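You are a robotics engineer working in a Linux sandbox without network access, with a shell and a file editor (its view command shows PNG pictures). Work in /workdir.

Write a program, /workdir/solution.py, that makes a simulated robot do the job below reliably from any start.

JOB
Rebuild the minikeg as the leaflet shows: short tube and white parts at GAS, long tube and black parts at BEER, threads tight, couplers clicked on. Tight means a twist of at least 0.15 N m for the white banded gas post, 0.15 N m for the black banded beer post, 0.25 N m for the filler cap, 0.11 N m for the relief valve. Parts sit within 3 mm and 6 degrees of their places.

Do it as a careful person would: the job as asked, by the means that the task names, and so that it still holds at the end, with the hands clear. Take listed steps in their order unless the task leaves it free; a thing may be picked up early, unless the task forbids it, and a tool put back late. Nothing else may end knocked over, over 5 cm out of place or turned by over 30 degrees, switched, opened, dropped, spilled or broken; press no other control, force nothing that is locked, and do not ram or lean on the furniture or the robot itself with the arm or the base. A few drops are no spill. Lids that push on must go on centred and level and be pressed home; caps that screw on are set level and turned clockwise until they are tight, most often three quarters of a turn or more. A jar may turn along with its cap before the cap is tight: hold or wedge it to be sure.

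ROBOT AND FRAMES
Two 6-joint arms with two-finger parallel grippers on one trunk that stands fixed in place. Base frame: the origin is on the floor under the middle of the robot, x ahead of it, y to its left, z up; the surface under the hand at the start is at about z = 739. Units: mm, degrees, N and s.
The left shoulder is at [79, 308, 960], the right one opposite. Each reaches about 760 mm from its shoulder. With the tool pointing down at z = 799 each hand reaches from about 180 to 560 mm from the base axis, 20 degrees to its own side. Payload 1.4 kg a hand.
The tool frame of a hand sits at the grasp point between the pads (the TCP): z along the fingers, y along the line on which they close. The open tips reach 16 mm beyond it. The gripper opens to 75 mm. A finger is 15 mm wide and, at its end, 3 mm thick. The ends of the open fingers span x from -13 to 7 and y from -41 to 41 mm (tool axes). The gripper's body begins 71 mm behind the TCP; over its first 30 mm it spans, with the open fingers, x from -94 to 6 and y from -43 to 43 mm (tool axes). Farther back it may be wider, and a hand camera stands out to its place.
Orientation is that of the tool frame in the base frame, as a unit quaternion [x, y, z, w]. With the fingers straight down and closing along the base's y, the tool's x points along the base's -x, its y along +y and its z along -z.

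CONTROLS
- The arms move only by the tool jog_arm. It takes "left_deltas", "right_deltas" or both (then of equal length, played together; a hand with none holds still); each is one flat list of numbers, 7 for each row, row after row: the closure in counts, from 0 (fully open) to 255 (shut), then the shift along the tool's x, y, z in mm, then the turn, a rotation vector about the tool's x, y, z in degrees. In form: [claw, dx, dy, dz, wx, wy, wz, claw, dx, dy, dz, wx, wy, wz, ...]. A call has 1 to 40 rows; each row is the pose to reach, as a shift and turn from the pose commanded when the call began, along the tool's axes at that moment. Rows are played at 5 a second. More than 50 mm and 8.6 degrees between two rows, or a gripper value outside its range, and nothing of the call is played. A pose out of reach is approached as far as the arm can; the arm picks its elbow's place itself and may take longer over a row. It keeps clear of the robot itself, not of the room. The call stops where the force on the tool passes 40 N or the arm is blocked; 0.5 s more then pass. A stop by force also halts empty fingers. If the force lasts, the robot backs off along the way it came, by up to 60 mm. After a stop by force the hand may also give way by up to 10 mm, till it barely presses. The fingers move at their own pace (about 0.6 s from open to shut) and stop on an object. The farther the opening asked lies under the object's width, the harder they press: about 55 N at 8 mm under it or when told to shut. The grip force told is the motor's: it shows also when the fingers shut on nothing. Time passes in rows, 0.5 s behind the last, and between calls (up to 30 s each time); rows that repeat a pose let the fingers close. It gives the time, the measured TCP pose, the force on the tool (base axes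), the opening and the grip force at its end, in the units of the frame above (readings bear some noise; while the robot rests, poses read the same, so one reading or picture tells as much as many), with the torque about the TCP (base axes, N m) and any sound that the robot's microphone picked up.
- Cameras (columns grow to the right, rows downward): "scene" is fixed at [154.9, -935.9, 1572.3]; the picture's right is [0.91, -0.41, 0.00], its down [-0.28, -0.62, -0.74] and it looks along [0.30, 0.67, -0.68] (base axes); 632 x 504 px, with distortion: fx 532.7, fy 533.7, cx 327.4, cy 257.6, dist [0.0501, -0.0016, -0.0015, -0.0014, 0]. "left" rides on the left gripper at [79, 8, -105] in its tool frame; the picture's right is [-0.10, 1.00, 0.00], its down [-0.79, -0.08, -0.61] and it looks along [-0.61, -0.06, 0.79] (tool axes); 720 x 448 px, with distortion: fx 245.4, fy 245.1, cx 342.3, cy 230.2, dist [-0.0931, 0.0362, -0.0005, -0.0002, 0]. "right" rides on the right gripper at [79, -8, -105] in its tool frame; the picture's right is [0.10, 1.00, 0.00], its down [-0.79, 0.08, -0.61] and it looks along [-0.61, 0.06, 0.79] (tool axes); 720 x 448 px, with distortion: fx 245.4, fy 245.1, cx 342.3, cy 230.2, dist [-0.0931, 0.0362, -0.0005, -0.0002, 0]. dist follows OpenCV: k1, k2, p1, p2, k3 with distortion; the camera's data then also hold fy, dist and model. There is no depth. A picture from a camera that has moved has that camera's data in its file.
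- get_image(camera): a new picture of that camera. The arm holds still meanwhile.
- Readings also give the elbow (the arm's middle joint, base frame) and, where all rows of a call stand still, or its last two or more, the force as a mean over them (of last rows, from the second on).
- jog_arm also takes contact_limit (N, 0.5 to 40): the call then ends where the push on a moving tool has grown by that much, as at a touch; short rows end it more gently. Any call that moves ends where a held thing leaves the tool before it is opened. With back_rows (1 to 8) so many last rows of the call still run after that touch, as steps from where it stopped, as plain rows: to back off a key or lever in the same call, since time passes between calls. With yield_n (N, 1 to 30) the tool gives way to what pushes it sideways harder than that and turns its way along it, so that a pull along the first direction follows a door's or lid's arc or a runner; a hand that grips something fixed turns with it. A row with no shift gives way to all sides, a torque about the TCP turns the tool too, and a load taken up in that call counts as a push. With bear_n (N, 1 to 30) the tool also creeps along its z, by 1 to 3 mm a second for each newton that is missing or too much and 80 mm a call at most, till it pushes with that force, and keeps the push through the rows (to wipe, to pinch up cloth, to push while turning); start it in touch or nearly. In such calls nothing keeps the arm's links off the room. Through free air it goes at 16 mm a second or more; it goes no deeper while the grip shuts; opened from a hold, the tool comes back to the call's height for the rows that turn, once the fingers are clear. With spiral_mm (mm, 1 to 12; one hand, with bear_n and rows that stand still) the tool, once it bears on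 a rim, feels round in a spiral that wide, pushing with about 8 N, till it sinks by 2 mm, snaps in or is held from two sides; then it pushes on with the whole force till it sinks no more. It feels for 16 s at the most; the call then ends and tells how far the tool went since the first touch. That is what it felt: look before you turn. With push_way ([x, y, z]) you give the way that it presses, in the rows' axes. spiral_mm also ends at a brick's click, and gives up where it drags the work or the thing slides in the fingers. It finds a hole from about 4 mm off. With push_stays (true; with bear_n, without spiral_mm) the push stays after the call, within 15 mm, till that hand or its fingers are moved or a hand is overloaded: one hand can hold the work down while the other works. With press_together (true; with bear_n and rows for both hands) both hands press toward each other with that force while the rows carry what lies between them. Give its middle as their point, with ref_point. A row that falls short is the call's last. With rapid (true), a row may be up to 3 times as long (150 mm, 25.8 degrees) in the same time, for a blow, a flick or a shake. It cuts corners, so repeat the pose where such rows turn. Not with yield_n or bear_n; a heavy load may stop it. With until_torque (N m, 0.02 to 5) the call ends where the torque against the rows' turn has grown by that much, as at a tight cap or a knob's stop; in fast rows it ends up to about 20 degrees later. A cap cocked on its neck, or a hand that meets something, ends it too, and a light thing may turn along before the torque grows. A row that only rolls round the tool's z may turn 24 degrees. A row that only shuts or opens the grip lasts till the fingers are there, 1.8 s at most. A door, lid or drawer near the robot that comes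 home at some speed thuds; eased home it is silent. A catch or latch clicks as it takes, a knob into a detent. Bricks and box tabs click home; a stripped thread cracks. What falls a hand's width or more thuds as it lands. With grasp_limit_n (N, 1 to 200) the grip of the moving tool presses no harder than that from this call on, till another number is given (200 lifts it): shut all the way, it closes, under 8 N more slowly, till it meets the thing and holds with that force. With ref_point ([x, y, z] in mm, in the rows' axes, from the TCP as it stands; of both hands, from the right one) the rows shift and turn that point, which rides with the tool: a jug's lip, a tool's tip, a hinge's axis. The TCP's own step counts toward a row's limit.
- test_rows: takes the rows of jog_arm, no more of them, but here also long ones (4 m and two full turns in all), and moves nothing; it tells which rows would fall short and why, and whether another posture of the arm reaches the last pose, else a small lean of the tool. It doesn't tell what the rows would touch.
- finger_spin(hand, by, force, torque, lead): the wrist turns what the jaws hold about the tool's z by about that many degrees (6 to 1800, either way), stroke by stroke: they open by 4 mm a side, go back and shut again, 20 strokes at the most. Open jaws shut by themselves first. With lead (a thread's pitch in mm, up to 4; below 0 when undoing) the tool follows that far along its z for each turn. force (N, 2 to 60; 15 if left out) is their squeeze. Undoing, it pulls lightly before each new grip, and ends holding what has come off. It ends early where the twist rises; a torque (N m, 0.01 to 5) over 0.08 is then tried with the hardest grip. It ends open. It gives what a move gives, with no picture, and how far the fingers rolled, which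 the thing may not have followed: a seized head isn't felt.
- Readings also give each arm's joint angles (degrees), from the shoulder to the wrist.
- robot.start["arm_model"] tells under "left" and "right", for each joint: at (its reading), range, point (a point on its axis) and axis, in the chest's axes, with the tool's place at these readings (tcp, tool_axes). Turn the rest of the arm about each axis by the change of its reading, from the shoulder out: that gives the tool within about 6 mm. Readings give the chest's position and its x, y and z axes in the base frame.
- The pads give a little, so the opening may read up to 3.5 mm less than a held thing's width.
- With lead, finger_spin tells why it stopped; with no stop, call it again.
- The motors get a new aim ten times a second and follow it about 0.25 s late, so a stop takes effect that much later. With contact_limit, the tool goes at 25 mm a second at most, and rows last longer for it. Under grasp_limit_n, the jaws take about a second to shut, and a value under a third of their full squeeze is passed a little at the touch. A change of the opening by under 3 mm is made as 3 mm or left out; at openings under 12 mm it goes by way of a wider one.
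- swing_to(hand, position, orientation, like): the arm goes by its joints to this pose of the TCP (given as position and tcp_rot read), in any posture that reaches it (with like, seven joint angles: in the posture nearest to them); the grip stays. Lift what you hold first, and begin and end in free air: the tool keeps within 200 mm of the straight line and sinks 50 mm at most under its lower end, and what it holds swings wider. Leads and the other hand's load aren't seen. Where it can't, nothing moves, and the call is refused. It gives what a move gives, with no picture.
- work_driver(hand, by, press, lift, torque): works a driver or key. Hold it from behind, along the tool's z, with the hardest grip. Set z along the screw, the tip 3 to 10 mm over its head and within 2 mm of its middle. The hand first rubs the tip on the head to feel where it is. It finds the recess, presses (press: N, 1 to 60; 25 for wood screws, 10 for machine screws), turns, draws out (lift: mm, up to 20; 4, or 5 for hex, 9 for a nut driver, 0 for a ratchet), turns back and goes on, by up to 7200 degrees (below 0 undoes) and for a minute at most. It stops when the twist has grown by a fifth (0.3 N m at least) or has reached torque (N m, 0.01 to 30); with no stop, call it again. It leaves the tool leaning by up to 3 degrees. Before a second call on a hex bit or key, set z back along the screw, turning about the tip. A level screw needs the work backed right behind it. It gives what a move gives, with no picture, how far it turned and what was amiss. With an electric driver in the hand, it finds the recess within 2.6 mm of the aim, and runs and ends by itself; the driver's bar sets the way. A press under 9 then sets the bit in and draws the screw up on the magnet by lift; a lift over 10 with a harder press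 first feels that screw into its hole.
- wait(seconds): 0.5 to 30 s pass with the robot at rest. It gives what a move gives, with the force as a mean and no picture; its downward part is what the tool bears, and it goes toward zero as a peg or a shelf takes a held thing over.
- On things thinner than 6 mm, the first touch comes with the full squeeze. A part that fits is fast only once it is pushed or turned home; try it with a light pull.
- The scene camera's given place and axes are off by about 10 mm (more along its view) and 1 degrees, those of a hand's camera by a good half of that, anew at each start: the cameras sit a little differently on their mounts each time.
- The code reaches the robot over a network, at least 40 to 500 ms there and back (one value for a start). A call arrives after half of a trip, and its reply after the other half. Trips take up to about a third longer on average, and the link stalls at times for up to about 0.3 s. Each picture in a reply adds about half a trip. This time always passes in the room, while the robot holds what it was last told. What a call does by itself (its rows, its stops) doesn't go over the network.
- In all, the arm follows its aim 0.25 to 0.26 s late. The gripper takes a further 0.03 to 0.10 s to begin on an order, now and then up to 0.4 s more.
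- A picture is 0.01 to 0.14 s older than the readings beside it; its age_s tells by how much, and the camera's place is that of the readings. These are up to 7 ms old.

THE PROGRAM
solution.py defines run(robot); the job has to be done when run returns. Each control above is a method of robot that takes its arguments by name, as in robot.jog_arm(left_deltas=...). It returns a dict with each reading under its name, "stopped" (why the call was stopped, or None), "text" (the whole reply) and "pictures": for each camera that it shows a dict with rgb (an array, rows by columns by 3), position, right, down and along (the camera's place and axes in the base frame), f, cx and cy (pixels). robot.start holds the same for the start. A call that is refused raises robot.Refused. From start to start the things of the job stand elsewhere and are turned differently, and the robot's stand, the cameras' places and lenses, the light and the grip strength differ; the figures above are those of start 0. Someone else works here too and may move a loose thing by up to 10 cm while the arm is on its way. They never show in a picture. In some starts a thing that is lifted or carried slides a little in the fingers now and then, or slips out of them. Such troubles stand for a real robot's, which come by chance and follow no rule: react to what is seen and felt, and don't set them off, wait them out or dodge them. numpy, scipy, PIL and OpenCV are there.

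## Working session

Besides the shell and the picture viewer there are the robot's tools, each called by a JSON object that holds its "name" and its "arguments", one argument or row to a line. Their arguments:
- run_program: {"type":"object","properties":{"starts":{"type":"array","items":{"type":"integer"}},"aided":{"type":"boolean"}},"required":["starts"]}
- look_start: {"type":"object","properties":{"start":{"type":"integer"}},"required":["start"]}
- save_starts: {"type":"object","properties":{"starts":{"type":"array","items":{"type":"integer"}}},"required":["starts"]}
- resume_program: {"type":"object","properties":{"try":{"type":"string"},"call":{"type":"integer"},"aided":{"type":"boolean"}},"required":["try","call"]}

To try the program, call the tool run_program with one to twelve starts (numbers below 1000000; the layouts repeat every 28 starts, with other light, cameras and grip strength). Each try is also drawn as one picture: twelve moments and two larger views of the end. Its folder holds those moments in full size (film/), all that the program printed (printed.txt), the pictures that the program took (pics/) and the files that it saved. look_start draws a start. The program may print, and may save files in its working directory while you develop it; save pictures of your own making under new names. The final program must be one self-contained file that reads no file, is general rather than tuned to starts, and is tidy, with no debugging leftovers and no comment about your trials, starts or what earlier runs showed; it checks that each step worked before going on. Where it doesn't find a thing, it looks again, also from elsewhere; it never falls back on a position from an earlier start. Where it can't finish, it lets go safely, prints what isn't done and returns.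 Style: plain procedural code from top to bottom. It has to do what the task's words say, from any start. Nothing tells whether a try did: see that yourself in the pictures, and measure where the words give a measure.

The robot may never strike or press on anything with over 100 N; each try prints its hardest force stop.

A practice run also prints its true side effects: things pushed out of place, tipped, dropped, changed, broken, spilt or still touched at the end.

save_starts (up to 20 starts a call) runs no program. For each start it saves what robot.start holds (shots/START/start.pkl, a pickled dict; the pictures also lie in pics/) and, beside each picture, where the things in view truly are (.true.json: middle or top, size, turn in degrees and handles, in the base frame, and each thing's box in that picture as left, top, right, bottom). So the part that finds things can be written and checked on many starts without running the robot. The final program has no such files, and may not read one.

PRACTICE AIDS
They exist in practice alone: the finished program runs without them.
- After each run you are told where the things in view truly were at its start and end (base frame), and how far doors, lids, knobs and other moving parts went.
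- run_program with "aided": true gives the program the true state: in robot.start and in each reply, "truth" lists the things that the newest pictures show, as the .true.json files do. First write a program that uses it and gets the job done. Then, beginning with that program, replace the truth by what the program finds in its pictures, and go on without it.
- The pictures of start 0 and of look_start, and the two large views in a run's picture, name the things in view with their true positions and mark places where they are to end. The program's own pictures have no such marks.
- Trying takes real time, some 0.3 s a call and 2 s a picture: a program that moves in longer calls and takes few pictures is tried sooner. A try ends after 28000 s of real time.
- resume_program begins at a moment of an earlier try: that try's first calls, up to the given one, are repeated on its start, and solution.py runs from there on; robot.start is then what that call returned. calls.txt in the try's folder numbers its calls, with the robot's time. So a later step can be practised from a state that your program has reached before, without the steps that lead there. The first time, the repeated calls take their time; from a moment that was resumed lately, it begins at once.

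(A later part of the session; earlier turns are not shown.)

```bash
cd /workdir; cat src/30_edges.py src/40_keg.py src/45_parts.py
```

```text
# ---------------------------------------------------------------- fitting outlines to pictures

def project(lens, camera, points):
    """Pixels of points; those behind the camera land far outside the picture."""
    local = (points - camera[:3, 3]) @ camera[:3, :3]
    depth = np.maximum(local[..., 2], 0.01)
    x, y = local[..., 0] / depth, local[..., 1] / depth
    k1, k2, p1, p2 = lens["dist"][:4]
    r = np.minimum(x * x + y * y, 6)
    scale = 1 + k1 * r + k2 * r * r + 2 * p1 * np.clip(y, -3, 3) + 2 * p2 * np.clip(x, -3, 3)
    return np.stack([lens["cx"] + lens["f"] * (x * scale + p2 * r), lens["cy"] + lens["fy"] * (y * scale + p1 * r)], -1)


def pixels(view, points):
    return project(view["lens"], view["camera"], np.asarray(points, float))


def rays(view, uv):
    lens = view["lens"]
    K = np.array([[lens["f"], 0, lens["cx"]], [0, lens["fy"], lens["cy"]], [0, 0, 1]])
    flat = cv2.undistortPointsIter(np.asarray(uv, float).reshape(-1, 1, 2), K, lens["dist"], None, None, (3, 20, 1e-4))
    return unit(np.c_[flat[:, 0], np.ones(len(flat))] @ view["camera"][:3, :3].T)


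def in_frame(view, uv, border=4):
    height, width = view["rgb"].shape[:2]
    return (uv.min(-1) > border) & (uv[..., 0] < width - 1 - border) & (uv[..., 1] < height - 1 - border)


def sample(image, uv, how=cv2.INTER_LINEAR):
    return cv2.remap(image, np.clip(uv, -9, 3000).astype(np.float32), None, how, borderMode=cv2.BORDER_REPLICATE)


def behind_cylinder(points, eye, radius, low, high):
    """Which points an upright cylinder round the origin hides from the eye."""
    way = eye - points
    rise = np.where(np.abs(way[:, 2]) < 1e-6, 1e-6, way[:, 2])
    a, b = (low - points[:, 2]) / rise, (high - points[:, 2]) / rise
    first, last = np.maximum(np.minimum(a, b), 0), np.minimum(np.maximum(a, b), 1)
    nearest = -(points[:, :2] * way[:, :2]).sum(1) / ((way[:, :2] ** 2).sum(1) + 1e-9)
    nearest = np.clip(nearest, first, last)
    return (last > first) & (norm(points[:, :2] + nearest[:, None] * way[:, :2]) < radius)


def behind_hull(points, eye, planes, margin):
    """Which points a convex body, grown by the margin, hides from the eye."""
    outside = points @ planes[:, :3].T + planes[:, 3] - margin
    rate = (eye - points) @ planes[:, :3].T + 1e-9
    crossing = -outside / rate
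    return np.where(rate < 0, crossing, 0).max(1, initial=0) < np.where(rate > 0, crossing, 1).min(1, initial=1)


def visible(view, points):
    """Which points the view shows, given the hands and the round bodies that stand in the way."""
    eye = view["camera"][:3, 3]
    seen = in_frame(view, pixels(view, points))
    for T, planes, margin in view["hulls"]:
        back = inverse(T)
        seen &= ~behind_hull(apply(back, points), apply(back, eye), planes, margin)
    for T, radius, low, high in view["cylinders"]:
        back = inverse(T)
        seen &= ~behind_cylinder(apply(back, points), apply(back, eye), radius, low, high)
    return seen


def circle(radius, centre=(0, 0, 0), contrast=0, spacing=2.5):
    """Outline rows: point, tangent, contrast (1: darker inside, -1: lighter inside, 0: either)."""
    c, s = cos_sin(np.linspace(0, 360, max(8, int(2 * np.pi * radius / spacing)), endpoint=False))
    return np.c_[np.c_[c, s, 0 * c] * radius + centre, -s, c, 0 * c, np.full(len(c), contrast)]


def line(a, b, contrast=0, spacing=2.5):
    a, b = np.asarray(a, float), np.asarray(b, float)
    n = max(1, int(round(norm(b - a) / spacing)))
    return np.c_[a + np.outer((np.arange(n) + 0.5) / n, b - a), np.tile(np.r_[unit(b - a), contrast], (n, 1))]


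def find_edges(view, outline, T, moves, offsets):
    """For each visible outline point: how the moves shift it across the outline, and the edges met on that line."""
    rows = outline(apply(inverse(T), view["camera"][:3, 3]))
    rows = rows[visible(view, apply(T, rows[:, :3]))]
    if not len(rows):
        return np.zeros((0, len(moves))), np.zeros((0, len(offsets)))
    uv = pixels(view, apply(T, rows[:, :3]))
    along = pixels(view, apply(T, rows[:, :3] + 0.05 * rows[:, 3:6])) - uv
    across = unit(np.c_[-along[:, 1], along[:, 0]])
    shifts = [((pixels(view, apply(T @ from_step(move * 0.01), rows[:, :3])) - uv) * across).sum(1) * 100 for move in moves]
    stride = int(round(1 / (offsets[1] - offsets[0])))
    span = np.linspace(offsets[0] - 0.5, offsets[-1] + 0.5, len(offsets) + stride)
    strip = sample(view["rgb"], uv[:, None] + across[:, None] * span[None, :, None], cv2.INTER_CUBIC)
    change = strip[:, stride:] - strip[:, :-stride]
    grey = change.mean(2)
    either = np.hypot(grey, 1.3 * norm(change - grey[..., None]))
    strength = np.where(rows[:, 6:] == 0, either, np.maximum(grey * rows[:, 6:], 0))
    peaks = np.zeros_like(strength)
    middle = strength[:, 1:-1]
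    peaks[:, 1:-1] = middle * ((middle > strength[:, :-2]) & (middle >= strength[:, 2:]))
    return np.array(shifts).T, peaks ** 2 / (peaks ** 2 + view["faint"] ** 2)


def fit_outline(views, outline, T, moves, reaches, tries=1500):
    """Moves the pose T till its outline lies on edges in the views.

    Each row of moves is one standard deviation of a freedom, in the axes of T; reaches are search widths in pixels.
    Gives the pose, the share of the outline that found an edge, the number of points seen, and the information matrix.
    """
    moves = np.asarray(moves, float)
    x = np.zeros(len(moves))
    for reach in reaches:
        offsets = np.arange(-reach, reach + 0.01, 0.25 if reach <= 4 else 0.5)
        found = [find_edges(view, outline, T @ from_step(x @ moves), moves, offsets) for view in views]
        J, edges = np.vstack([f[0] for f in found]), np.vstack([f[1] for f in found])
        if len(J) < 8:
            return dict(pose=T, match=0.0, points=len(J), information=np.zeros((len(x), len(x))), moved=x)
        index = np.arange(len(J))
        pairs = (J[:, :, None] * J[:, None, :]).reshape(len(J), -1)

        def columns(steps):
            return np.clip(np.rint((steps @ J.T + reach) / (offsets[1] - offsets[0])), 0, len(offsets) - 1).astype(int)

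        def merit(steps):
            return np.log(density + 0.25)[index, columns(steps)].sum(1) - ((steps + x) ** 2).sum(1)

        spread = np.linalg.inv(np.eye(len(x)) + J.T @ J / len(J) * len(x) * 4 / reach ** 2)
        steps = RANDOM.normal(size=(tries if reach > 2 else 1, len(x))) @ np.linalg.cholesky(spread).T
        steps[0] = 0
        for width in (max(reach / 6, 0.8), max(reach / 12, 0.55)):
            kernel = np.exp(-0.5 * ((offsets[:, None] - offsets) / width) ** 2)
            density = edges @ kernel
            target = (edges * offsets) @ kernel / (density + 1e-9)
            steps = steps[np.argsort(-merit(steps))[:24]]
            for _ in range(6):
                at = columns(steps)
                weight = (density / (density + 0.25))[index, at] / (2 * width ** 2)
                H = (weight @ pairs).reshape(-1, len(x), len(x))
                steps = np.linalg.solve(H + np.eye(len(x)), ((weight * target[index, at]) @ J - x)[..., None])[..., 0]
        best = np.argmax(merit(steps))
        x = x + steps[best]
    match = np.minimum(density[index, columns(steps[best])], 1).mean()
    return dict(pose=T @ from_step(x @ moves), match=match, points=len(J), information=H[best], moved=x)


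# ---------------------------------------------------------------- the keg, and calibration against it

# The keg's frame lies in the middle of its lid.
GAS, BEER, NECK = np.array([-48.0, -28, 0]), np.array([48.0, -28, 0]), np.array([0, 36.0, 0])
KEG_RADIUS, LID_HEIGHT, STUB_HEIGHT, NECK_HEIGHT = 85.0, 129.0, 15.0, 23.0
keg = dict(pose=None, fitted=[])
sightings = []


def keg_outline(eye):
    rows = [circle(KEG_RADIUS, Z * 1.6, 0, 4)]
    for port, contrast in ((GAS, -1), (BEER, 1)):
        rows += [circle(19, port, contrast), circle(13.5, port, -contrast)]
        if not any(np.array_equal(port, place) for place, _, _ in keg["fitted"]):
            rows.append(circle(4.1, port + Z * 12.8, 1))
    if not any(np.array_equal(NECK, place) and top > NECK_HEIGHT for place, _, top in keg["fitted"]):
        rows.append(circle(17.7, NECK + Z * 22, 1))
    return np.vstack(rows)


def keg_cylinders(T):
    uprights = [(GAS, 9.0, STUB_HEIGHT - 2.5), (BEER, 9.0, STUB_HEIGHT - 2.5), (NECK, 23.5, NECK_HEIGHT - 2.5)] + keg["fitted"]
    return [(T @ shift(place), radius, 0, top) for place, radius, top in uprights] + [(T, KEG_RADIUS, -LID_HEIGHT, -1)]


def fit_keg(view, T, spread, reaches, screens=()):
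    """The keg's pose as this view alone shows it."""
    def outline(eye):
        rows = keg_outline(eye)
        for place, radius, low, high in keg_cylinders(np.eye(4))[:-1]:
            rows = rows[~behind_cylinder(rows[:, :3] - place[:3, 3], eye - place[:3, 3], radius, low, high)]
        return rows
    fit = fit_outline([dict(view, cylinders=screens)], outline, T, np.diag(spread), reaches)
    fit["information"] = fit["information"] / np.outer(spread, spread)
    return fit


def top_view(view, image, xs, ys, z):
    """The image laid onto a level plane, and where the view shows that plane."""
    grid = np.stack(np.broadcast_arrays(xs[:, None], ys[None], z), -1)
    uv = pixels(view, grid)
    return sample(image, uv), in_frame(view, uv)


def ring_mean(image, inner, outer):
    r = np.hypot(*np.mgrid[-int(outer):int(outer) + 1, -int(outer):int(outer) + 1])
    kernel = ((r >= inner) & (r <= outer)).astype(np.float32)
    return cv2.filter2D(image, -1, kernel / kernel.sum())


def search_keg(view, lid):
    """Looks for the lid's black ring, white ring and dark neck anywhere on the bench."""
    cell = 2.0
    xs, ys = np.arange(100, 720, cell), np.arange(-450, 400, cell)
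    grey = np.log(view["rgb"].mean(2) + 15)
    flat, shown = top_view(view, grey, xs, ys, lid)
    high, _ = top_view(view, grey, xs, ys, lid + 22)
    ring, around = ring_mean(flat, 7, 9.2), ring_mean(flat, 10.5, 13)
    rough = np.sqrt(np.maximum(ring_mean(flat ** 2, 10.5, 13) - around ** 2 + ring_mean(flat ** 2, 7, 9.2) - ring ** 2, 0))
    contrast = (ring - around) / (rough + 0.05)
    hole = ring_mean(high, 11, 16) - ring_mean(high, 0, 7)
    maps = [cv2.dilate(np.clip(m, 0, 1.5) * shown, np.ones((7, 7))) for m in (contrast, -contrast, hole)]
    guesses = []
    for yaw in range(0, 360, 6):
        total = sum(np.roll(m, -np.rint(rz(yaw) @ port / cell)[:2].astype(int), (0, 1)) for m, port in zip(maps, (GAS, BEER, NECK)))
        total = cv2.blur(total, (5, 5))
        i, j = np.unravel_index(total.argmax(), total.shape)
        guesses.append((total[i, j], yaw, xs[i], ys[j]))
    fits = [fit_keg(view, pose(rz(yaw), (x, y, lid)), [20, 20, 20, 5, 5, 5], (14, 7, 3)) for _, yaw, x, y in sorted(guesses)[-3:]]
    return max(fits, key=lambda fit: fit["match"] * min(fit["points"], 200))


def keg_seen(fit):
    return fit["match"] > 0.55 and fit["points"] > 110


def note_keg(view, fit):
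    """Keeps the keg's pose in the camera as a measurement, loosened by the play in the joints."""
    spread = np.linalg.inv(fit["information"] + 1e-4 * np.eye(6)) + np.diag(np.array([0.5, 0.5, 0.5, 0.12, 0.12, 0.12]) ** 2)
    sightings.append(dict(hand=view["name"], q=view["q"][view["name"]], seen=inverse(view["camera"]) @ fit["pose"],
                          weight=np.linalg.cholesky(np.linalg.inv(spread)).T))


def note_fingers(view):
    """Measures the camera's place on its mount by the fingers' outline."""
    hand = view["name"]
    nominal, spread = CAMERA_MOUNT[hand], ERROR_SPREAD[3]
    rows = finger_outline(hand, view["gap"][hand])
    rows = np.c_[apply(inverse(nominal), rows[:, :3]), rows[:, 3:6] @ nominal[:3, :3], rows[:, 6]]
    alone = dict(view, camera=np.eye(4), hulls=[], cylinders=[])
    fits = [fit_outline([alone], lambda eye: rows, np.eye(4), np.diag(spread), (30, 10, 4, 2)) for _ in range(3)]
    fit = max(fits, key=lambda fit: fit["match"])
    if fit["match"] > 0.5:
        information = fit["information"] / np.outer(spread, spread) / 4
        sightings.append(dict(hand=hand, q=None, seen=fit["pose"], weight=np.linalg.cholesky(information + 1e-6 * np.eye(6)).T))


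def calibrate():
    """Finds both arms' errors and the keg's place from all sightings so far."""
    def miss(sighting, values):
        hand, error, place = sighting["hand"], values[:24].reshape(4, 6), values[24:]
        if sighting["q"] is None:
            expected = inverse(from_step(error[3]))
        else:
            expected = inverse(tool_at(hand, sighting["q"], error) @ mount(hand, error)) @ pose(rz(place[3]), place[:3])
        return sighting["weight"] @ to_step(inverse(sighting["seen"]) @ expected)

    x = np.r_[errors["left"].ravel(), errors["right"].ravel(), keg["pose"][:3, 3], heading(keg["pose"][:3, 0])]
    prior = np.r_[np.tile(ERROR_SPREAD.ravel(), 2), np.full(4, 1e3)] ** -2.0
    for turn in range(5):
        H, slope = np.diag(prior), prior * (x - np.r_[np.tile(ERROR_MEAN.ravel(), 2), x[48:]])
        for sighting in sightings:
            used = np.r_[24 * HANDS.index(sighting["hand"]) + np.arange(24), 48:52]
            r = miss(sighting, x[used])
            if "J" not in sighting or norm(x[used] - sighting["at"]) > 3:
                sighting["at"] = x[used]
                sighting["J"] = np.array([miss(sighting, x[used] + d) - r for d in 1e-3 * np.eye(28)]).T * 1e3
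            trust = 1 / (1 + r @ r / 20) if turn else 1.0
            H[np.ix_(used, used)] += trust * sighting["J"].T @ sighting["J"]
            slope[used] += trust * sighting["J"].T @ r
        x = x - np.linalg.solve(H, slope)
    errors["left"], errors["right"] = x[:48].reshape(2, 4, 6)
    keg["pose"] = pose(rz(x[51]), x[48:51])


# ---------------------------------------------------------------- the parts' shapes

BENCH, STEEL, WHITE, BLACK, RED, BLUE, BRASS = range(7)


def tube_profile(length):
    return [(0, 3, STEEL), (0, 3.8, STEEL), (length - 2, 3.8, STEEL), (length - 2, 7, STEEL), (length, 7, STEEL), (length, 3.2, BLACK)]


def post_profile(colour):
    return [(0, 10, STEEL), (0, 12.9, STEEL), (19, 12.9, STEEL), (19, 11, colour), (25, 11, colour), (25, 9, STEEL),
            (39.5, 9, STEEL), (41, 7.5, STEEL), (41, 3.5, BLACK)]


def coupler_profile(colour):
    return [(0, 10, colour), (0, 14.7, colour), (12, 14.7, colour), (12, 13, colour), (33, 13, colour), (39, 8, colour),
            (39, 5, STEEL), (43, 5, STEEL), (43, 3.5, STEEL), (60, 3.3, STEEL), (60, 2, BLACK)]


# Each part is turned round its z axis and mounted with z up. Rows: z, radius, and the material from there to the next row.
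PROFILES = {kind: np.array(rows, float) for kind, rows in {
    "short tube": tube_profile(52), "long tube": tube_profile(130),
    "poppet": [(0, 0, STEEL), (0.4, 2, STEEL), (6, 2, STEEL), (6, 5.5, STEEL), (8.2, 5.4, STEEL), (20.2, 5, RED), (21.5, 5.6, RED),
               (22.8, 3.1, STEEL), (25.5, 3.1, STEEL), (27, 2, STEEL)],
    "gas post": post_profile(WHITE), "beer post": post_profile(BLACK),
    "ring": [(0, 22, RED), (0, 27.1, RED), (8, 27.1, RED), (8, 22, RED), (0, 22, BENCH)],
    "cap": [(0, 22, STEEL), (0, 26.8, STEEL), (22, 26.8, STEEL), (26, 26, STEEL), (28, 24, STEEL), (28, 5, BLACK)],
    "valve": [(0, 0, BRASS), (0.5, 3.9, BRASS), (8, 3.9, BRASS), (8, 10.4, BRASS), (23, 10.4, BRASS), (23, 8.1, BLUE), (29.5, 8.1, BLUE), (32, 5.5, BLUE)],
    "gas coupler": coupler_profile(WHITE), "beer coupler": coupler_profile(BLACK)}.items()}
# The tilt at which each part lies on its side, and the parts that can safely be stood on end.
LYING_TILT = {"short tube": 86.5, "long tube": 88.5, "poppet": 90, "gas post": 90, "beer post": 90, "valve": 90, "gas coupler": 94, "beer coupler": 94}
STEADY = ("gas post", "beer post", "ring", "cap", "gas coupler", "beer coupler")


def length_of(kind):
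    return PROFILES[kind][:, 0].max()


def radius_of(kind):
    return PROFILES[kind][:, 1].max()


def middle_of(kind, T):
    return apply(T, Z * length_of(kind) / 2)


def bounds(kind, T):
    return T @ shift(Z * length_of(kind) / 2), (radius_of(kind), length_of(kind) / 2)


def skin(kind, spacing):
    """Points all over the part's surface, each with its material."""
    rows = []
    for (z0, r0, material), (z1, r1, _) in zip(PROFILES[kind], np.vstack([PROFILES[kind][1:], PROFILES[kind][-1] * [1, 0, 1]])):
        for z, r in np.linspace((z0, r0), (z1, r1), int(np.hypot(z1 - z0, r1 - r0) / spacing) + 1, endpoint=False):
            rows.append(circle(r, Z * z, material, spacing)[:, [0, 1, 2, 6]])
    rows = np.vstack(rows)
    return rows[rows[:, 3] != BENCH]


def balls_of(kind, T):
    points = apply(T, skin(kind, 7)[:, :3])
    return np.c_[points, np.zeros(len(points))]


def part_outline(kind):
    """Gives the function that tells the part's outline as seen from an eye in its own frame."""
    z, r, material = PROFILES[kind].T
    normals = unit(np.c_[np.diff(z), -np.diff(r)])
    spacing = 1.0 + radius_of(kind) / 20
    rims = [circle(radius, Z * height, 0, spacing) for height, radius in zip(z, r)]
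    hollow = r[0] + 0.3 if material[-1] == BENCH else -1

    def outline(eye):
        def facing(points, k):
            way = eye - points
            return normals[k, 0] * (unit(points[:, :2]) * way[:, :2]).sum(1) + normals[k, 1] * way[:, 2] > 0

        rows = []
        for k, rim in enumerate(rims):
            sides = [facing(rim[:, :3], j) for j in (k - 1, k) if 0 <= j < len(normals)]
            if r[k] > 0:
                rows.append(rim[np.any(sides, axis=0)])
        for k, (out, up) in enumerate(normals):
            cosine = (r[k] - up * (eye[2] - z[k]) / max(out, 1e-6)) / (norm(eye[:2]) + 1e-6)
            for side in (-1, 1) if out > 0.1 and abs(cosine) < 1 else ():
                way = rz(heading(eye) + side * np.degrees(np.arccos(cosine)))[:, 0]
                rows.append(line(way * r[k] + Z * z[k], way * r[k + 1] + Z * z[k + 1], 0, spacing))
        rows = np.vstack(rows)
        way = eye - rows[:, :3] + 1e-9
        share = np.c_[(z - rows[:, 2:3]) / way[:, 2:], -(rows[:, :2] * way[:, :2]).sum(1) / (way[:, :2] ** 2).sum(1)]
        passing = norm(rows[:, None, :2] + share[..., None] * way[:, None, :2])
        solid = np.c_[np.tile(r, (len(rows), 1)), np.interp(rows[:, 2] + share[:, -1] * way[:, 2], z[:z.argmax() + 1], r[:z.argmax() + 1], 0, 0)]
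        return rows[~((share > 1e-6) & (passing < solid - 0.3) & (passing > hollow)).any(1)]
    return outline
```

```bash
cd /workdir; cat src/50_motion.py
```

```text
# ---------------------------------------------------------------- keeping clear of things

class Trouble(Exception):
    """A step didn't go as planned."""


robot_link = dict(robot=None, readings=None)
arms = {hand: dict(q=None, play=np.zeros(6), aim=None, sure=True, claw=0, held=None) for hand in HANDS}
# Things to keep clear of, by name: a pose and half sizes, (radius, height) of a cylinder or (x, y, z) of a box.
obstacles = {"platform": (shift((30, 0, 830)), (130, 480, 30)), "trunk": (shift((-60, 0, 1200)), (110, 400)),
             "bench": (shift((500, 0, 650)), (900, 1500, 100)),
             "unseen": (shift((500, 0, 790)), (900, 1500, 100)), "far unseen": (shift((900, 0, 900)), (300, 1500, 600))}


def surface_points(piece, spacing):
    hull = ConvexHull(piece)
    weights = np.array([(a, b, 24 - a - b) for a in range(25) for b in range(25 - a)]) / 24
    points = np.vstack([piece[hull.vertices]] + [weights @ piece[face] for face in hull.simplices])
    first = np.unique(np.floor(points / spacing), axis=0, return_index=True)[1]
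    return np.vstack([piece[hull.vertices], points[first]])


HAND_POINTS = np.vstack([np.c_[points, np.full(len(points), side)] for side, piece in HAND_PIECES
                         for points in [surface_points(piece, 6 if piece[:, 2].max() > 0 else 16)]])


def tool(hand):
    return tool_at(hand, arms[hand]["q"] + arms[hand]["play"])


def gap(hand):
    return robot_link["readings"][hand + "_gripper_width"]


def bench_z():
    return keg["pose"][2, 3] - LID_HEIGHT


def arm_balls(hand, q):
    """Rows of middle and radius that cover an arm as far as its wrist."""
    _, points, axes = chain(hand, q)
    middles = np.vstack([np.linspace(points[1], points[2], 7)[1:], np.linspace(points[2], points[3], 7), points[4], points[4] - 55 * axes[4]])
    return np.c_[middles, np.r_[np.full(6, 45), np.full(7, 58), 42, 42]]


def hand_points(T, opening):
    return apply(T, HAND_POINTS[:, :3] + np.outer(HAND_POINTS[:, 3], Y * opening / 2))


def distance_to(obstacle, points):
    T, half = obstacle
    local = np.abs((points - T[:3, 3]) @ T[:3, :3])
    excess = (local if len(half) == 3 else np.c_[np.hypot(local[:, 0], local[:, 1]), local[:, 2]]) - half
    return norm(np.maximum(excess, 0)) + np.minimum(excess.max(1), 0)


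def surroundings(hand, ignore=(), other_arm=True):
    """All that the hand has to keep clear of."""
    things = [obstacle for name, obstacle in obstacles.items() if name not in ignore]
    things += [(shift(ARM_BASE[side] - 20 * Z), (55, 55)) for side in HANDS if side != hand]
    if keg["pose"] is not None:
        things += [(T @ shift(Z * (low + high + 3) / 2), (radius, (high + 3 - low) / 2)) for T, radius, low, high in keg_cylinders(keg["pose"])]
    return things + arm_shapes(OTHER[hand], arms[OTHER[hand]]["q"]) if other_arm else things


def arm_shapes(hand, q):
    T, held = tool_at(hand, q), arms[hand]["held"]
    shapes = [(shift(ball[:3]), (ball[3], ball[3])) for ball in arm_balls(hand, q)]
    for side, piece in HAND_PIECES:
        shapes.append((T @ shift((piece.max(0) + piece.min(0) + Y * side * gap(hand)) / 2), np.ptp(piece, axis=0) / 2))
    return shapes + ([bounds(held["kind"], T @ held["grip"])] if held else [])


def clearance(hand, q, things, opening, load=None):
    """The least distance of the arm, the hand and a load's balls from the things."""
    T, arm = tool_at(hand, q), arm_balls(hand, q)
    groups = [np.c_[hand_points(T, opening), np.zeros(len(HAND_POINTS))], arm[3:]]
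    if load is not None:
        groups.append(np.c_[apply(T, load[:, :3]), load[:, 3]])
    own = np.vstack([arm[:5], np.r_[ARM_BASE[hand] - 20 * Z, 65]])
    least = min(60.0, (norm(groups[0][::4, None, :3] - own[:, :3]) - own[:, 3]).min())
    middles, sizes = np.array([T[:3, 3] for T, _ in things]), np.array([sum(h * h for h in half) ** 0.5 for _, half in things])
    for balls in groups:
        middle = balls[:, :3].mean(0)
        far = norm(middles - middle) - sizes - (norm(balls[:, :3] - middle) + balls[:, 3]).max()
        for k in np.argsort(far):
            if far[k] < least:
                least = min(least, (distance_to(things[k], balls[:, :3]) - balls[:, 3]).min())
    return least


def plan_way(hand, goal):
    """Corner points in joint space of a free way to the goal."""
    start, held = arms[hand]["q"], arms[hand]["held"]
    things, load = surroundings(hand), balls_of(held["kind"], held["grip"]) if held else None
    ends = [(forward(hand, q)[:3, 3], clearance(hand, q, things, gap(hand), load) - 2) for q in (start, goal)]

    def free(q):
        place = forward(hand, q)[:3, 3]
        needed = min([25.0] + [room + 0.15 * norm(place - end) for end, room in ends])
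        return clearance(hand, q, things, gap(hand), load) > needed

    def length(way):
        return np.abs(np.diff(way, axis=0)) @ [8, 8, 6, 4, 3, 2]

    for boldness in np.r_[0, np.linspace(0.1, 1.5, 400)]:
        way = [start, goal]
        for share in sorted(RANDOM.beta(0.5, 0.5, 2), reverse=True) if boldness else ():
            lift = RANDOM.uniform(0, 30) * np.array([0, -1, 0, 0.7, 0, 0]) + RANDOM.uniform(0, 30) * np.array([0, 0, -1, 0.7, 0, 0])
            via = start + share * (goal - start) + boldness * (lift + boldness * RANDOM.normal(0, [8, 6, 12, 15, 15, 15]))
            way.insert(1, np.clip(via, JOINT_MIN + 5, JOINT_MAX - 5))
        steps = [q for a, b, size in zip(way, way[1:], length(way)) for q in np.linspace(a, b, int(size / 30) + 2)[1:]]
        if all(free(steps[k]) for k in RANDOM.permutation(len(steps))):
            return way
    raise Trouble("no free way for the %s arm" % hand)


# ---------------------------------------------------------------- moving

# How far each joint trails its aim through friction, and how far the link trails the motor, in degrees.
FRICTION = np.array([0.22, 0.65, 0.6, 0.48, 0.42, 0.35])
PLAY = np.array([0.14, 0.06, 0.0, 0.0, 0.06, 0.04])


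def take_readings(readings):
    robot_link["readings"] = readings
    for hand, arm in arms.items():
        q = read_joints(hand, readings)
        if arm["q"] is None:
            arm["aim"] = q
        else:
            arm["play"] = np.clip(arm["play"] - 0.5 * (q - arm["q"]), -PLAY, PLAY)
        arm["q"] = q
    return readings


def call(control, **arguments):
    robot = robot_link["robot"]
    try:
        return take_readings(getattr(robot, control)(**arguments))
    except robot.Refused as refusal:
        raise Trouble("refused: %s" % refusal)


def look(name):
    picture = robot_link["robot"].get_image(camera=name)["pictures"][name]
    view = make_view(name, picture, {hand: arms[hand]["q"] + arms[hand]["play"] for hand in HANDS}, {hand: gap(hand) for hand in HANDS})
    view["cylinders"] = [] if keg["pose"] is None else keg_cylinders(keg["pose"])
    return view


def lose_aim(hand):
    """The robot has changed the arm's aim by itself; it lies near where the arm is."""
    arms[hand].update(aim=arms[hand]["q"], sure=False)


def send(hand, aims, **options):
    """Plays joint aims as rows, with more rows put between those that lie too far apart."""
    arm = arms[hand]
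    rows, last = [], arm["aim"]
    limits = np.array([48, 8.3]) * (3 if options.get("rapid") else 1)
    for aim in aims:
        step = to_step(inverse(forward(hand, last)) @ forward(hand, aim))
        rows += list(np.linspace(last, aim, int(max(norm(step.reshape(2, 3)) / limits)) + 2)[1:])
        last = aim
    for first in range(0, len(rows), 40):
        back = inverse(forward(hand, arm["aim"]))
        deltas = np.ravel([np.r_[arm["claw"], to_step(back @ forward(hand, q))] for q in rows[first:first + 40]])
        reply = call("jog_arm", **{hand + "_deltas": deltas.tolist()}, **options)
        arm["aim"] = rows[first:first + 40][-1]
        if reply["stopped"] or "bear_n" in options:
            lose_aim(hand)
            break
    return reply


def follow(hand, path, free=True, **options):
    """Leads the joints along a path, aiming ahead of each by its friction."""
    arm = arms[hand]
    lead, aims = arm["aim"] - arm["q"], []
    for before, q in zip([arm["q"]] + list(path), path):
        pace = np.tanh(np.abs(q - before) / 0.12)
        lead = (1 - pace) * 0.7 * lead + pace * np.sign(q - before) * FRICTION
        aims.append(q + lead)
    reply = send(hand, aims + aims[-1:], **options)
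    if free and not reply["stopped"]:
        surprise = arm["q"] + lead - arm["aim"]
        arm["aim"] = arm["aim"] + surprise - np.clip((0.8 if arm["sure"] else 0.3) * surprise, -1.5 * FRICTION, 1.5 * FRICTION)
        arm["sure"] = True
    return reply


def eased(count):
    """Shares of a way, in steps of at most 1 / count, that begin and end slowly."""
    n = int(np.ceil(count + 1.5))
    steps = np.minimum(1, np.minimum(np.arange(1, n + 1) / 2, np.arange(n, 0, -1) / 3))
    return np.cumsum(steps) / steps.sum()


def travel(hand, goal):
    """Takes the arm through free air to these joint angles."""
    for _ in range(3):
        way = plan_way(hand, goal)
        fine = np.vstack([np.linspace(a, b, 12) for a, b in zip(way, way[1:])])
        poses = [forward(hand, q) for q in fine]
        steps = np.array([norm(to_step(inverse(a) @ b).reshape(2, 3)) for a, b in zip(poses, poses[1:])])
        rows = np.r_[0, np.cumsum((steps / ([40, 12] if arms[hand]["held"] else [55, 18])).max(1))]
        path = np.array([np.interp(eased(rows[-1]) * rows[-1], rows, joint) for joint in fine.T]).T
        reply = follow(hand, path, rapid=True)
        if reply["stopped"]:
            raise Trouble("stopped on the way: %s" % reply["stopped"])
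        if np.abs(arms[hand]["q"] - goal).max() < 4:
            return
    raise Trouble("the %s arm doesn't get there" % hand)


def straight(hand, A, B, speed=60.0, margin=2.0):
    """Joint angles row by row along the straight way between two tool poses, or None."""
    step = to_step(inverse(A) @ B)
    path = [joints_for(hand, A @ from_step(step * share), margin) for share in eased(max(norm(step[:3]) * 5 / speed, norm(step[3:]) / 7))]
    return None if any(q is None for q in path) else path


def glide(hand, T, speed=60.0, **options):
    """Moves the tool straight to T."""
    path = straight(hand, tool(hand), T, speed)
    if path is None:
        raise Trouble("out of reach for the %s arm" % hand)
    play = np.clip(arms[hand]["play"] - 0.5 * (path[-1] - arms[hand]["q"]), -PLAY, PLAY)
    return follow(hand, [q - play for q in path], **options)


def settle(hand, point, target, tolerance=0.5, tries=8):
    """Nudges shoulder and wrist till a point that rides with the tool is over the target."""
    arm, used = arms[hand], [1, 3, 4]
    for attempt in range(tries + 1):
        here = apply(tool(hand), point)
        miss = target - here
        if attempt == tries or norm(miss * [1, 1, 0.3]) < tolerance * (1 + 0.1 * attempt):
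            return norm(miss[:2])
        _, points, axes = chain(hand, arm["q"])
        J = np.radians(np.cross(axes, here - points)).T[:, used] * [[1], [1], [0.3]]
        change = np.zeros(6)
        change[used] = np.linalg.solve(J.T @ J + np.diag([1.5, 0.2, 0.2]), J.T @ (miss * [1, 1, 0.3]))
        lead = arm["aim"] - arm["q"]
        ahead = np.sign(change) * np.maximum(np.sign(change) * lead, 0.55 * FRICTION)
        aim = arm["q"] + np.where(np.abs(change) > 0.06, ahead + 0.8 * change, 0.7 * lead)
        send(hand, [aim, aim])


def set_jaws(hand, opening, **options):
    arms[hand]["claw"] = float(np.clip(255 * (1 - opening / 75), 0, 255))
    return send(hand, [arms[hand]["aim"]], **options)


def aimed(yaw, tilt=0.0, lean=0.0):
    """A tool attitude: straight down with the camera looking toward yaw, then fingers swung that way by tilt and aside by lean."""
    return rz(yaw) @ ry(180 - tilt) @ rx(lean)


def park(hand):
    goal = solve(hand, pose(aimed(-50 * MIRROR[hand], 10), (230, -470 * MIRROR[hand], 1000)))
    if np.abs(arms[hand]["q"] - goal).max() > 4:
        travel(hand, goal)
```

```bash
cd /workdir; cat src/60_survey.py
```

```text
# ---------------------------------------------------------------- looking round

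NOMINAL_BENCH = 739.0
first_views = {}


def viewpoints(hand, target, distances, count, tilts=(-25, 45), room=30, aside=25):
    """Free postures from which the hand's camera shows the target clear of its own fingers."""
    things, found = surroundings(hand), []
    for _ in range(100 * count):
        R = aimed(heading(target - ARM_BASE[hand]) + RANDOM.uniform(-110, 110), RANDOM.uniform(*tilts), RANDOM.uniform(-25, 25))
        sight = R @ ry(-RANDOM.uniform(10, 22)) @ rx(RANDOM.uniform(-aside, aside))[:, 2]
        q = joints_for(hand, pose(R, target - RANDOM.uniform(*distances) * sight - R @ mount(hand)[:3, 3]), 10)
        if q is not None and clearance(hand, q, things, 75) > room:
            found.append(q)
            if len(found) == count:
                break
    return found


def imagined(hand, q):
    """The view that the hand would have in that posture."""
    view = dict(first_views[hand], q={hand: q, OTHER[hand]: arms[OTHER[hand]]["q"]}, gap={side: gap(side) for side in HANDS})
    return dict(place_view(view), cylinders=keg_cylinders(keg["pose"]))


def find_keg(views):
    """Finds the keg in these views, or else by looking from other places."""
    lid = NOMINAL_BENCH + LID_HEIGHT if keg["pose"] is None else keg["pose"][2, 3]
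    for attempt in range(12):
        for view in views:
            fit = search_keg(view, lid)
            if keg_seen(fit):
                return pose(rz(heading(fit["pose"][:3, 0])), np.r_[fit["pose"][:2, 3], lid])
        hand = HANDS[attempt % 2]
        park(OTHER[hand])
        for q in viewpoints(hand, np.array([RANDOM.uniform(250, 500), RANDOM.uniform(-200, 100), lid]), (280, 380), 1):
            travel(hand, q)
        views = [look(hand), look("scene")]
    raise Trouble("the keg isn't to be seen")


def sight_keg(view):
    """Adds what a view shows of the keg to the calibration."""
    fit = fit_keg(view, keg["pose"], [15, 15, 15, 4, 4, 4], (20, 8, 3, 2))
    if not keg_seen(fit):
        fit = fit_keg(view, search_keg(view, keg["pose"][2, 3])["pose"], [15, 15, 15, 4, 4, 4], (3, 2))
    if keg_seen(fit):
        note_keg(view, fit)
        calibrate()
    return keg_seen(fit)


def calibrate_hand(hand):
    """Looks at the keg in postures that differ as much as they can."""
    park(OTHER[hand])
    views, visited, good = [], [arms[hand]["q"]], 0
    for _ in range(14):
        choices = viewpoints(hand, keg["pose"][:3, 3], (190, 300), 40)
        visited.append(max(choices, key=lambda q: norm((q - visited) * [2, 1, 1, 1, 1.5, 0.5]).min() - 0.1 * np.abs(q - visited[-1]).max()))
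        travel(hand, visited[-1])
        views.append(look(hand))
        if len(views) < 5:
            note_fingers(views[-1])
        good += sight_keg(views[-1])
        if good == 7:
            return views
    raise Trouble("the %s camera doesn't make out the keg" % hand)


def coverage(view, points):
    """How well the view shows each point of the bench, from 0 to 1."""
    way = view["camera"][:3, 3] - points
    return visible(view, points) * np.clip((520 - norm(way)) / 200, 0, 1) * np.clip(unit(way)[:, 2] * 4 - 1.6, 0, 1)


def sweep(hand, views):
    """Adds views till this hand's half of the bench has been seen well."""
    points = corners(np.arange(180, 760, 40), -MIRROR[hand] * np.arange(-40, 560, 40) - 60, [bench_z() + 10])
    points = points[norm(points[:, :2] - keg["pose"][:2, 3]) > KEG_RADIUS + 15]
    lacking = 2.0 - sum(coverage(place_view(view), points) for view in views)
    choices = [q for point in points[RANDOM.permutation(len(points))[:120]] for q in viewpoints(hand, point, (280, 420), 1)]
    shown = np.array([coverage(imagined(hand, q), points) for q in choices])
    eyes = np.array([(tool_at(hand, q) @ mount(hand))[:3, 3] for q in choices])
    chosen = []
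    while len(chosen) < 8:
        gain = (np.maximum(lacking, 0) ** 2 - np.maximum(lacking - shown, 0) ** 2).sum(1)
        if gain.max() < 6:
            break
        chosen.append(choices[gain.argmax()])
        lacking = lacking - shown[gain.argmax()]
        shown *= np.minimum(norm(eyes - eyes[gain.argmax()]) / 100, 1)[:, None]
    while chosen:
        travel(hand, chosen.pop(np.abs(np.array(chosen) - arms[hand]["q"]).max(1).argmin()))
        views.append(look(hand))


def fit_platform(views):
    """Finds the front edges of the slab that the arms stand on."""
    T, half = obstacles["platform"]
    rows = np.vstack([line((half[0], -420, z), (half[0], 420, z), 0, 12) for z in (-half[2], half[2])])
    fit = fit_outline(views, lambda eye: rows, T, np.diag([7, 0, 2, 0, 0, 0.9]), (16, 6, 3))
    note("platform", fit["match"], fit["points"], to_step(inverse(T) @ fit["pose"]))
    obstacles["platform"] = (fit["pose"], half)


def look_round(robot):
    """Calibrates both arms against the keg and gives views of the whole bench."""
    robot_link["robot"] = robot
    take_readings(robot.start)
    for name in HANDS + ("scene",):
        first_views[name] = look(name)
    for hand in HANDS:
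        note_fingers(first_views[hand])
    keg["pose"] = find_keg([first_views[name] for name in ("scene",) + HANDS])
    views = []
    for hand in HANDS:
        views += calibrate_hand(hand)
        sweep(hand, views)
    return [dict(place_view(view), cylinders=keg_cylinders(keg["pose"])) for view in views]
```

```bash
cd /workdir; cat src/70_pick.py
```

```text
# ---------------------------------------------------------------- picking up

# Where a part is held: height on the part, how far the fingertips reach below that, the width there, the squeeze in N.
GRIPS = {"short tube": (51, 7, 14, 20), "long tube": (129, 7, 14, 25), "poppet": (19, 4.5, 11, 20), "gas post": (14, 7, 25.5, 30),
         "beer post": (14, 7, 25.5, 30), "ring": (5, 4, 54.6, 3), "cap": (15, 8, 53.6, 30), "valve": (20, 6.5, 20.4, 25),
         "gas coupler": (25, 7, 26, 40), "beer coupler": (25, 7, 26, 40)}
RISE, SLACK = 45.0, 14.0
parts = {}


def put_down_on_map(name, kind, T):
    parts[name] = dict(kind=kind, pose=T)
    obstacles[name] = bounds(kind, T)


def upright(T):
    return bool(abs(T[2, 2]) > 0.7)


def plain(T):
    """The same place for a round part, with its y axis level."""
    return pose(rz(heading(T[:3, 2])) @ ry(angle(T[:3, 2], Z)), T[:3, 3])


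def grips_on(kind, T, slant, skew=0, roll=0, edge=0, along=0, narrower=0):
    """Ways to hold a part that rests at T, with the tool at this slant to its axis; a lying part at no slant is taken by its ends.

    With a skew the closing jaws turn a lying part by that much. Roll is added to the turns round the part's axis, edge moves
    the part toward the pads' front edges, along moves the pads along the part, and narrower is taken off the jaws' opening.
    """
    height, depth, width, _ = GRIPS[kind]
    attitudes = [aimed(0, slant)]
    if abs(slant) < 30 and not upright(T):
        height, width, attitudes, along = length_of(kind) / 2, length_of(kind), [rx(90), rx(-90)], 0
    spot, opening = apply(T, Z * (height + along)), min(75, width + SLACK + abs(skew) / 3 - abs(narrower))
    cost = abs(slant) / 25 * upright(T) + 5 * (len(attitudes) - 1) + (skew / 15) ** 2 + (abs(edge) + abs(along) + abs(narrower)) / 4
    for turn, attitude in itertools.product(range(0, 360, 15), attitudes):
        part = shift(spot) @ pose(rz(skew)) @ shift(-spot) @ plain(T) @ pose(rz(turn + roll))
        R = part[:3, :3] @ attitude
        reach = min(depth, spot[2] - bench_z() - 1.5 - abs(R[2, 1]) * (opening / 2 + 3))
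        if R[2, 2] < -0.4 and abs(R[2, 1]) < (0.3 if reach > 3.5 else 0.1):
            down = -unit(R[2] * [1, 0, 1])
            aside = 7.5 * np.clip(down[0] / 0.7, -1, 1)
            pad = np.array([aside + edge - 3.3, 0, 16.3]) - (max(reach, 3.5) - (7.5 - abs(aside)) * abs(down[0])) * down
            place = pose(R, spot - R @ pad)
            yield dict(tool=place, grip=inverse(place) @ part, pad=pad, width=width, opening=opening, cost=cost)


def backed(T, distance=RISE):
    """Where the tool comes from: along its fingers near the bench, from above elsewhere."""
    return T @ shift(-Z * distance) if T[2, 3] < bench_z() + 90 else shift(Z * distance) @ T


def handiest(hand, poses, name, opening, bound=np.inf):
    """Of these tool poses the one that suits best for work and for the way there: its awkwardness and its index."""
    reachable, best = [], (bound, None)
    for index, T in enumerate(poses):
        q = joints_for(hand, T)
        above = None if q is None else joints_for(hand, backed(T))
        if above is not None:
            slack = np.minimum(np.minimum(q, above) - JOINT_MIN, JOINT_MAX - np.maximum(q, above))
            over_bench = hand_points(T, opening)[HAND_POINTS[:, 2] < -30, 2].min() - bench_z()
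            if over_bench > 6:
                reachable.append((15 / over_bench + (8 / slack).sum() + 4 * abs(T[2, 1]), index, q, above))
    things = surroundings(hand, ("bench", name), False) if reachable else []
    for strain, index, q, above in sorted(reachable):
        if strain + 0.3 < best[0]:
            room = min(clearance(hand, posture, things, opening) for posture in (q, (q + above) / 2, above))
            cost = strain + (12 / room if room > 2 else 12 - 3 * room)
            if room > -10 and cost < best[0]:
                best = (cost, index)
    return best


def holds_at(goal, grip):
    """Tool poses that hold a part at the goal."""
    poses = [plain(goal) @ pose(rz(turn)) @ inverse(grip) for turn in range(0, 360, 15)]
    return [T for T in poses if T[2, 2] < 0.2 and abs(T[2, 1]) < 0.2]


def ways_to_take(name, T, styles):
    """For each hand and style of grip, the handiest way to take the part from T; the best come first."""
    ways = []
    for style in styles:
        holds = list(grips_on(parts[name]["kind"], T, *style))
        for hand in HANDS if holds else ():
            cost, index = handiest(hand, [hold["tool"] for hold in holds], name, holds[0]["opening"])
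            if index is not None:
                ways.append(dict(holds[index], cost=cost + holds[index]["cost"], hand=hand, style=style))
    return sorted(ways, key=lambda way: way["cost"])


def best_move(name, ways, goal):
    """Of these ways to take a part the best for bringing it to the goal; the cost is infinite if none will do."""
    best = dict(cost=np.inf)
    for way in ways:
        cost = way["cost"] + angle(way["grip"][:3, 2], -Z) / 25 * upright(goal)
        if cost + 1.5 < best["cost"]:
            putting, index = handiest(way["hand"], holds_at(goal, way["grip"]), name, way["opening"], best["cost"] - cost)
            if index is not None:
                best = dict(way, cost=cost + putting, goal=goal)
    return best


def plan_move(name, start, goal):
    """The best hand and grip to take a part from start to its place on the keg."""
    if upright(start):
        styles = itertools.product((0, 15, -15, 30, -30, 42, -42, 50, -50, 60, 75), [0])
    else:
        styles = itertools.product((-42, -50, 60, -60, 75, -75, 90), (0, 12, -12))
    return best_move(name, ways_to_take(name, start, styles), goal)


def any_ways_to_take(name):
    """Ways to take a part however it may then sit in the hand, bred from random ones."""
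    T, ways = parts[name]["pose"], []
    limits = np.array([70, 0, 8, 3, 0, 6] if upright(T) else [140, 40, 8, 5, 6, 8])
    for generation in range(12):
        styles = RANDOM.uniform(-1, 1, (120, 6)) * limits * [1, *[min(1, (generation + 1) / 3)] * 5]
        for k, way in enumerate(ways[:8] * 10):
            styles[k] = np.clip(way["style"] + RANDOM.normal(0, [5, 4, 3, 1.5, 2, 2]), -limits, limits)
        ways = sorted(ways + ways_to_take(name, T, styles), key=lambda way: way["cost"])[:12]
        if ways and ways[0]["cost"] < 6 + generation:
            break
    return [way for way in ways if way["cost"] < 28]


def resting(kind, place, yaw, tilt):
    """The pose of a part that rests on the bench with its middle over the place."""
    T = pose(rz(yaw) @ ry(tilt), (place[0], place[1], 0)) @ shift(-Z * length_of(kind) / 2)
    c, s = cos_sin(tilt)
    T[2, 3] = bench_z() - (PROFILES[kind][:, 0] * c - PROFILES[kind][:, 1] * s).min()
    return T


def plan_detour(name, goal):
    """A move to a free place on the bench from which the part can be taken to the goal; its cost is that of the move from there."""
    kind, ways = parts[name]["kind"], any_ways_to_take(name)
    spots = corners(range(240, 520, 10), range(-420, 420, 10), [bench_z() + 10])
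    room = np.min([distance_to(thing, spots) for thing in surroundings("left", ("bench", name), False)], axis=0)
    spots = spots[room > min(85, np.percentile(room, 90))]
    least, best = np.inf, dict(cost=np.inf)
    for attempt in range(60 if ways else 0):
        spot = spots[RANDOM.integers(len(spots))]
        yaw = heading(ARM_BASE[HANDS[attempt % 2]] - spot) + RANDOM.uniform(-80, 80)
        first = best_move(name, ways, resting(kind, spot, yaw, LYING_TILT.get(kind, 0)))
        if first["cost"] + 11 < least:
            second = min(plan_move(name, first["goal"], goal)["cost"], 50)
            if first["cost"] + 2 * second < least:
                least, best = first["cost"] + 2 * second, dict(first, cost=second)
        if least - ways[0]["cost"] < 14 + attempt / 4:
            break
    return best


def fit_part(views, kind, T, spread, reaches, axes=np.eye(3)):
    """Fits a part's pose; spread gives its freedom along the axes in mm and round them in degrees."""
    centre = shift(Z * length_of(kind) / 2)
    outline = part_outline(kind)

    def centred(eye):
        return outline(apply(centre, eye)) - np.r_[centre[:3, 3], np.zeros(4)]
    moves = np.diag(spread) @ np.kron(np.eye(2), axes.T @ T[:3, :3]) * [1, 1, 1, 1, 1, 0]
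    fit = fit_outline(views, centred, T @ centre, moves, reaches)
    return dict(fit, pose=fit["pose"] @ inverse(centre))


def move_to(hand, T):
    q = joints_for(hand, T, 3)
    if q is None:
        raise Trouble("out of reach for the %s arm" % hand)
    travel(hand, q)


def rest_poses(kind, T):
    """The poses that a part may have settled into about T."""
    if upright(T) or "post" not in kind:
        return [T]
    return [resting(kind, middle_of(kind, T), heading(T[:3, 2]), tilt) for tilt in (90, 100)]


def close_views(hand, above, opening):
    """Two views of the place under this tool pose, where the hand ends."""
    things, views = surroundings(hand), []
    sides = [joints_for(hand, shift(Z * up) @ above @ shift(Y * side)) for side in (80, -80, 45, -45) for up in (20, 60, 100)]
    set_jaws(hand, 75)
    for q in [q for q in sides if q is not None and clearance(hand, q, things, 75) > 15][:1]:
        travel(hand, q)
        views.append(look(hand))
    set_jaws(hand, np.clip(75 + 2 * (clearance(hand, joints_for(hand, above, 0), things, 75) - 8), opening, 75))
    move_to(hand, above)
    return views + [look(hand)]


def pick_up(name, plan):
    hand, kind = plan["hand"], parts[name]["kind"]
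    park(OTHER[hand])
    views = close_views(hand, backed(plan["tool"]), plan["opening"])
    fits = [fit_part(views, kind, T, [3, 3, 2, 1, 1, 4], (12, 4, 2)) for T in rest_poses(kind, parts[name]["pose"]) * 2]
    fit = max(fits, key=lambda fit: fit["match"])
    note("pick fit", name, fit["match"], fit["points"], fit["moved"], np.array([f["match"] for f in fits]))
    put_down_on_map(name, kind, fit["pose"])
    hold = max(grips_on(kind, fit["pose"], *plan["style"]), key=lambda hold: np.trace(hold["tool"][:3, :3].T @ plan["tool"][:3, :3]))
    T = hold["tool"]
    set_jaws(hand, hold["opening"])
    glide(hand, backed(T, 25))
    glide(hand, T, 25)
    settle(hand, hold["pad"], apply(T, hold["pad"]), 1.0, 4)
    note("at grasp", to_step(inverse(T) @ tool(hand)))
    set_jaws(hand, 0, grasp_limit_n=GRIPS[kind][3])
    note("width", gap(hand), robot_link["readings"][hand + "_grip_force"])
    slip = inverse(tool(hand)) @ T
    arms[hand]["held"] = dict(hold, name=name, kind=kind, grip=shift(-Y * apply(slip, hold["pad"])) @ slip @ hold["grip"])
    del obstacles[name]
    reply = glide(hand, backed(T), 50)
    note("lifted", gap(hand), reply["stopped"])


def let_go(hand):
    """Slackens the grip so that the part can seat itself, opens and backs off."""
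    send(hand, [arms[hand]["aim"]], grasp_limit_n=2)
    set_jaws(hand, arms[hand]["held"]["width"] + SLACK)
    arms[hand]["held"] = None
    glide(hand, backed(tool(hand)))


def hold_for(hand, goal):
    held = arms[hand]["held"]
    poses = holds_at(goal, held["grip"])
    index = handiest(hand, poses, held["name"], held["width"] + SLACK, 15)[1]
    if index is None:
        raise Trouble("the %s can't be brought to its place in this grip" % held["name"])
    return poses[index]


def set_down(hand, goal):
    held = arms[hand]["held"]
    T = hold_for(hand, goal)
    move_to(hand, backed(T))
    glide(hand, shift(Z * 5) @ T)
    glide(hand, shift(-Z * 1.5) @ T, 15)
    put_down_on_map(held["name"], held["kind"], goal)
    let_go(hand)
```

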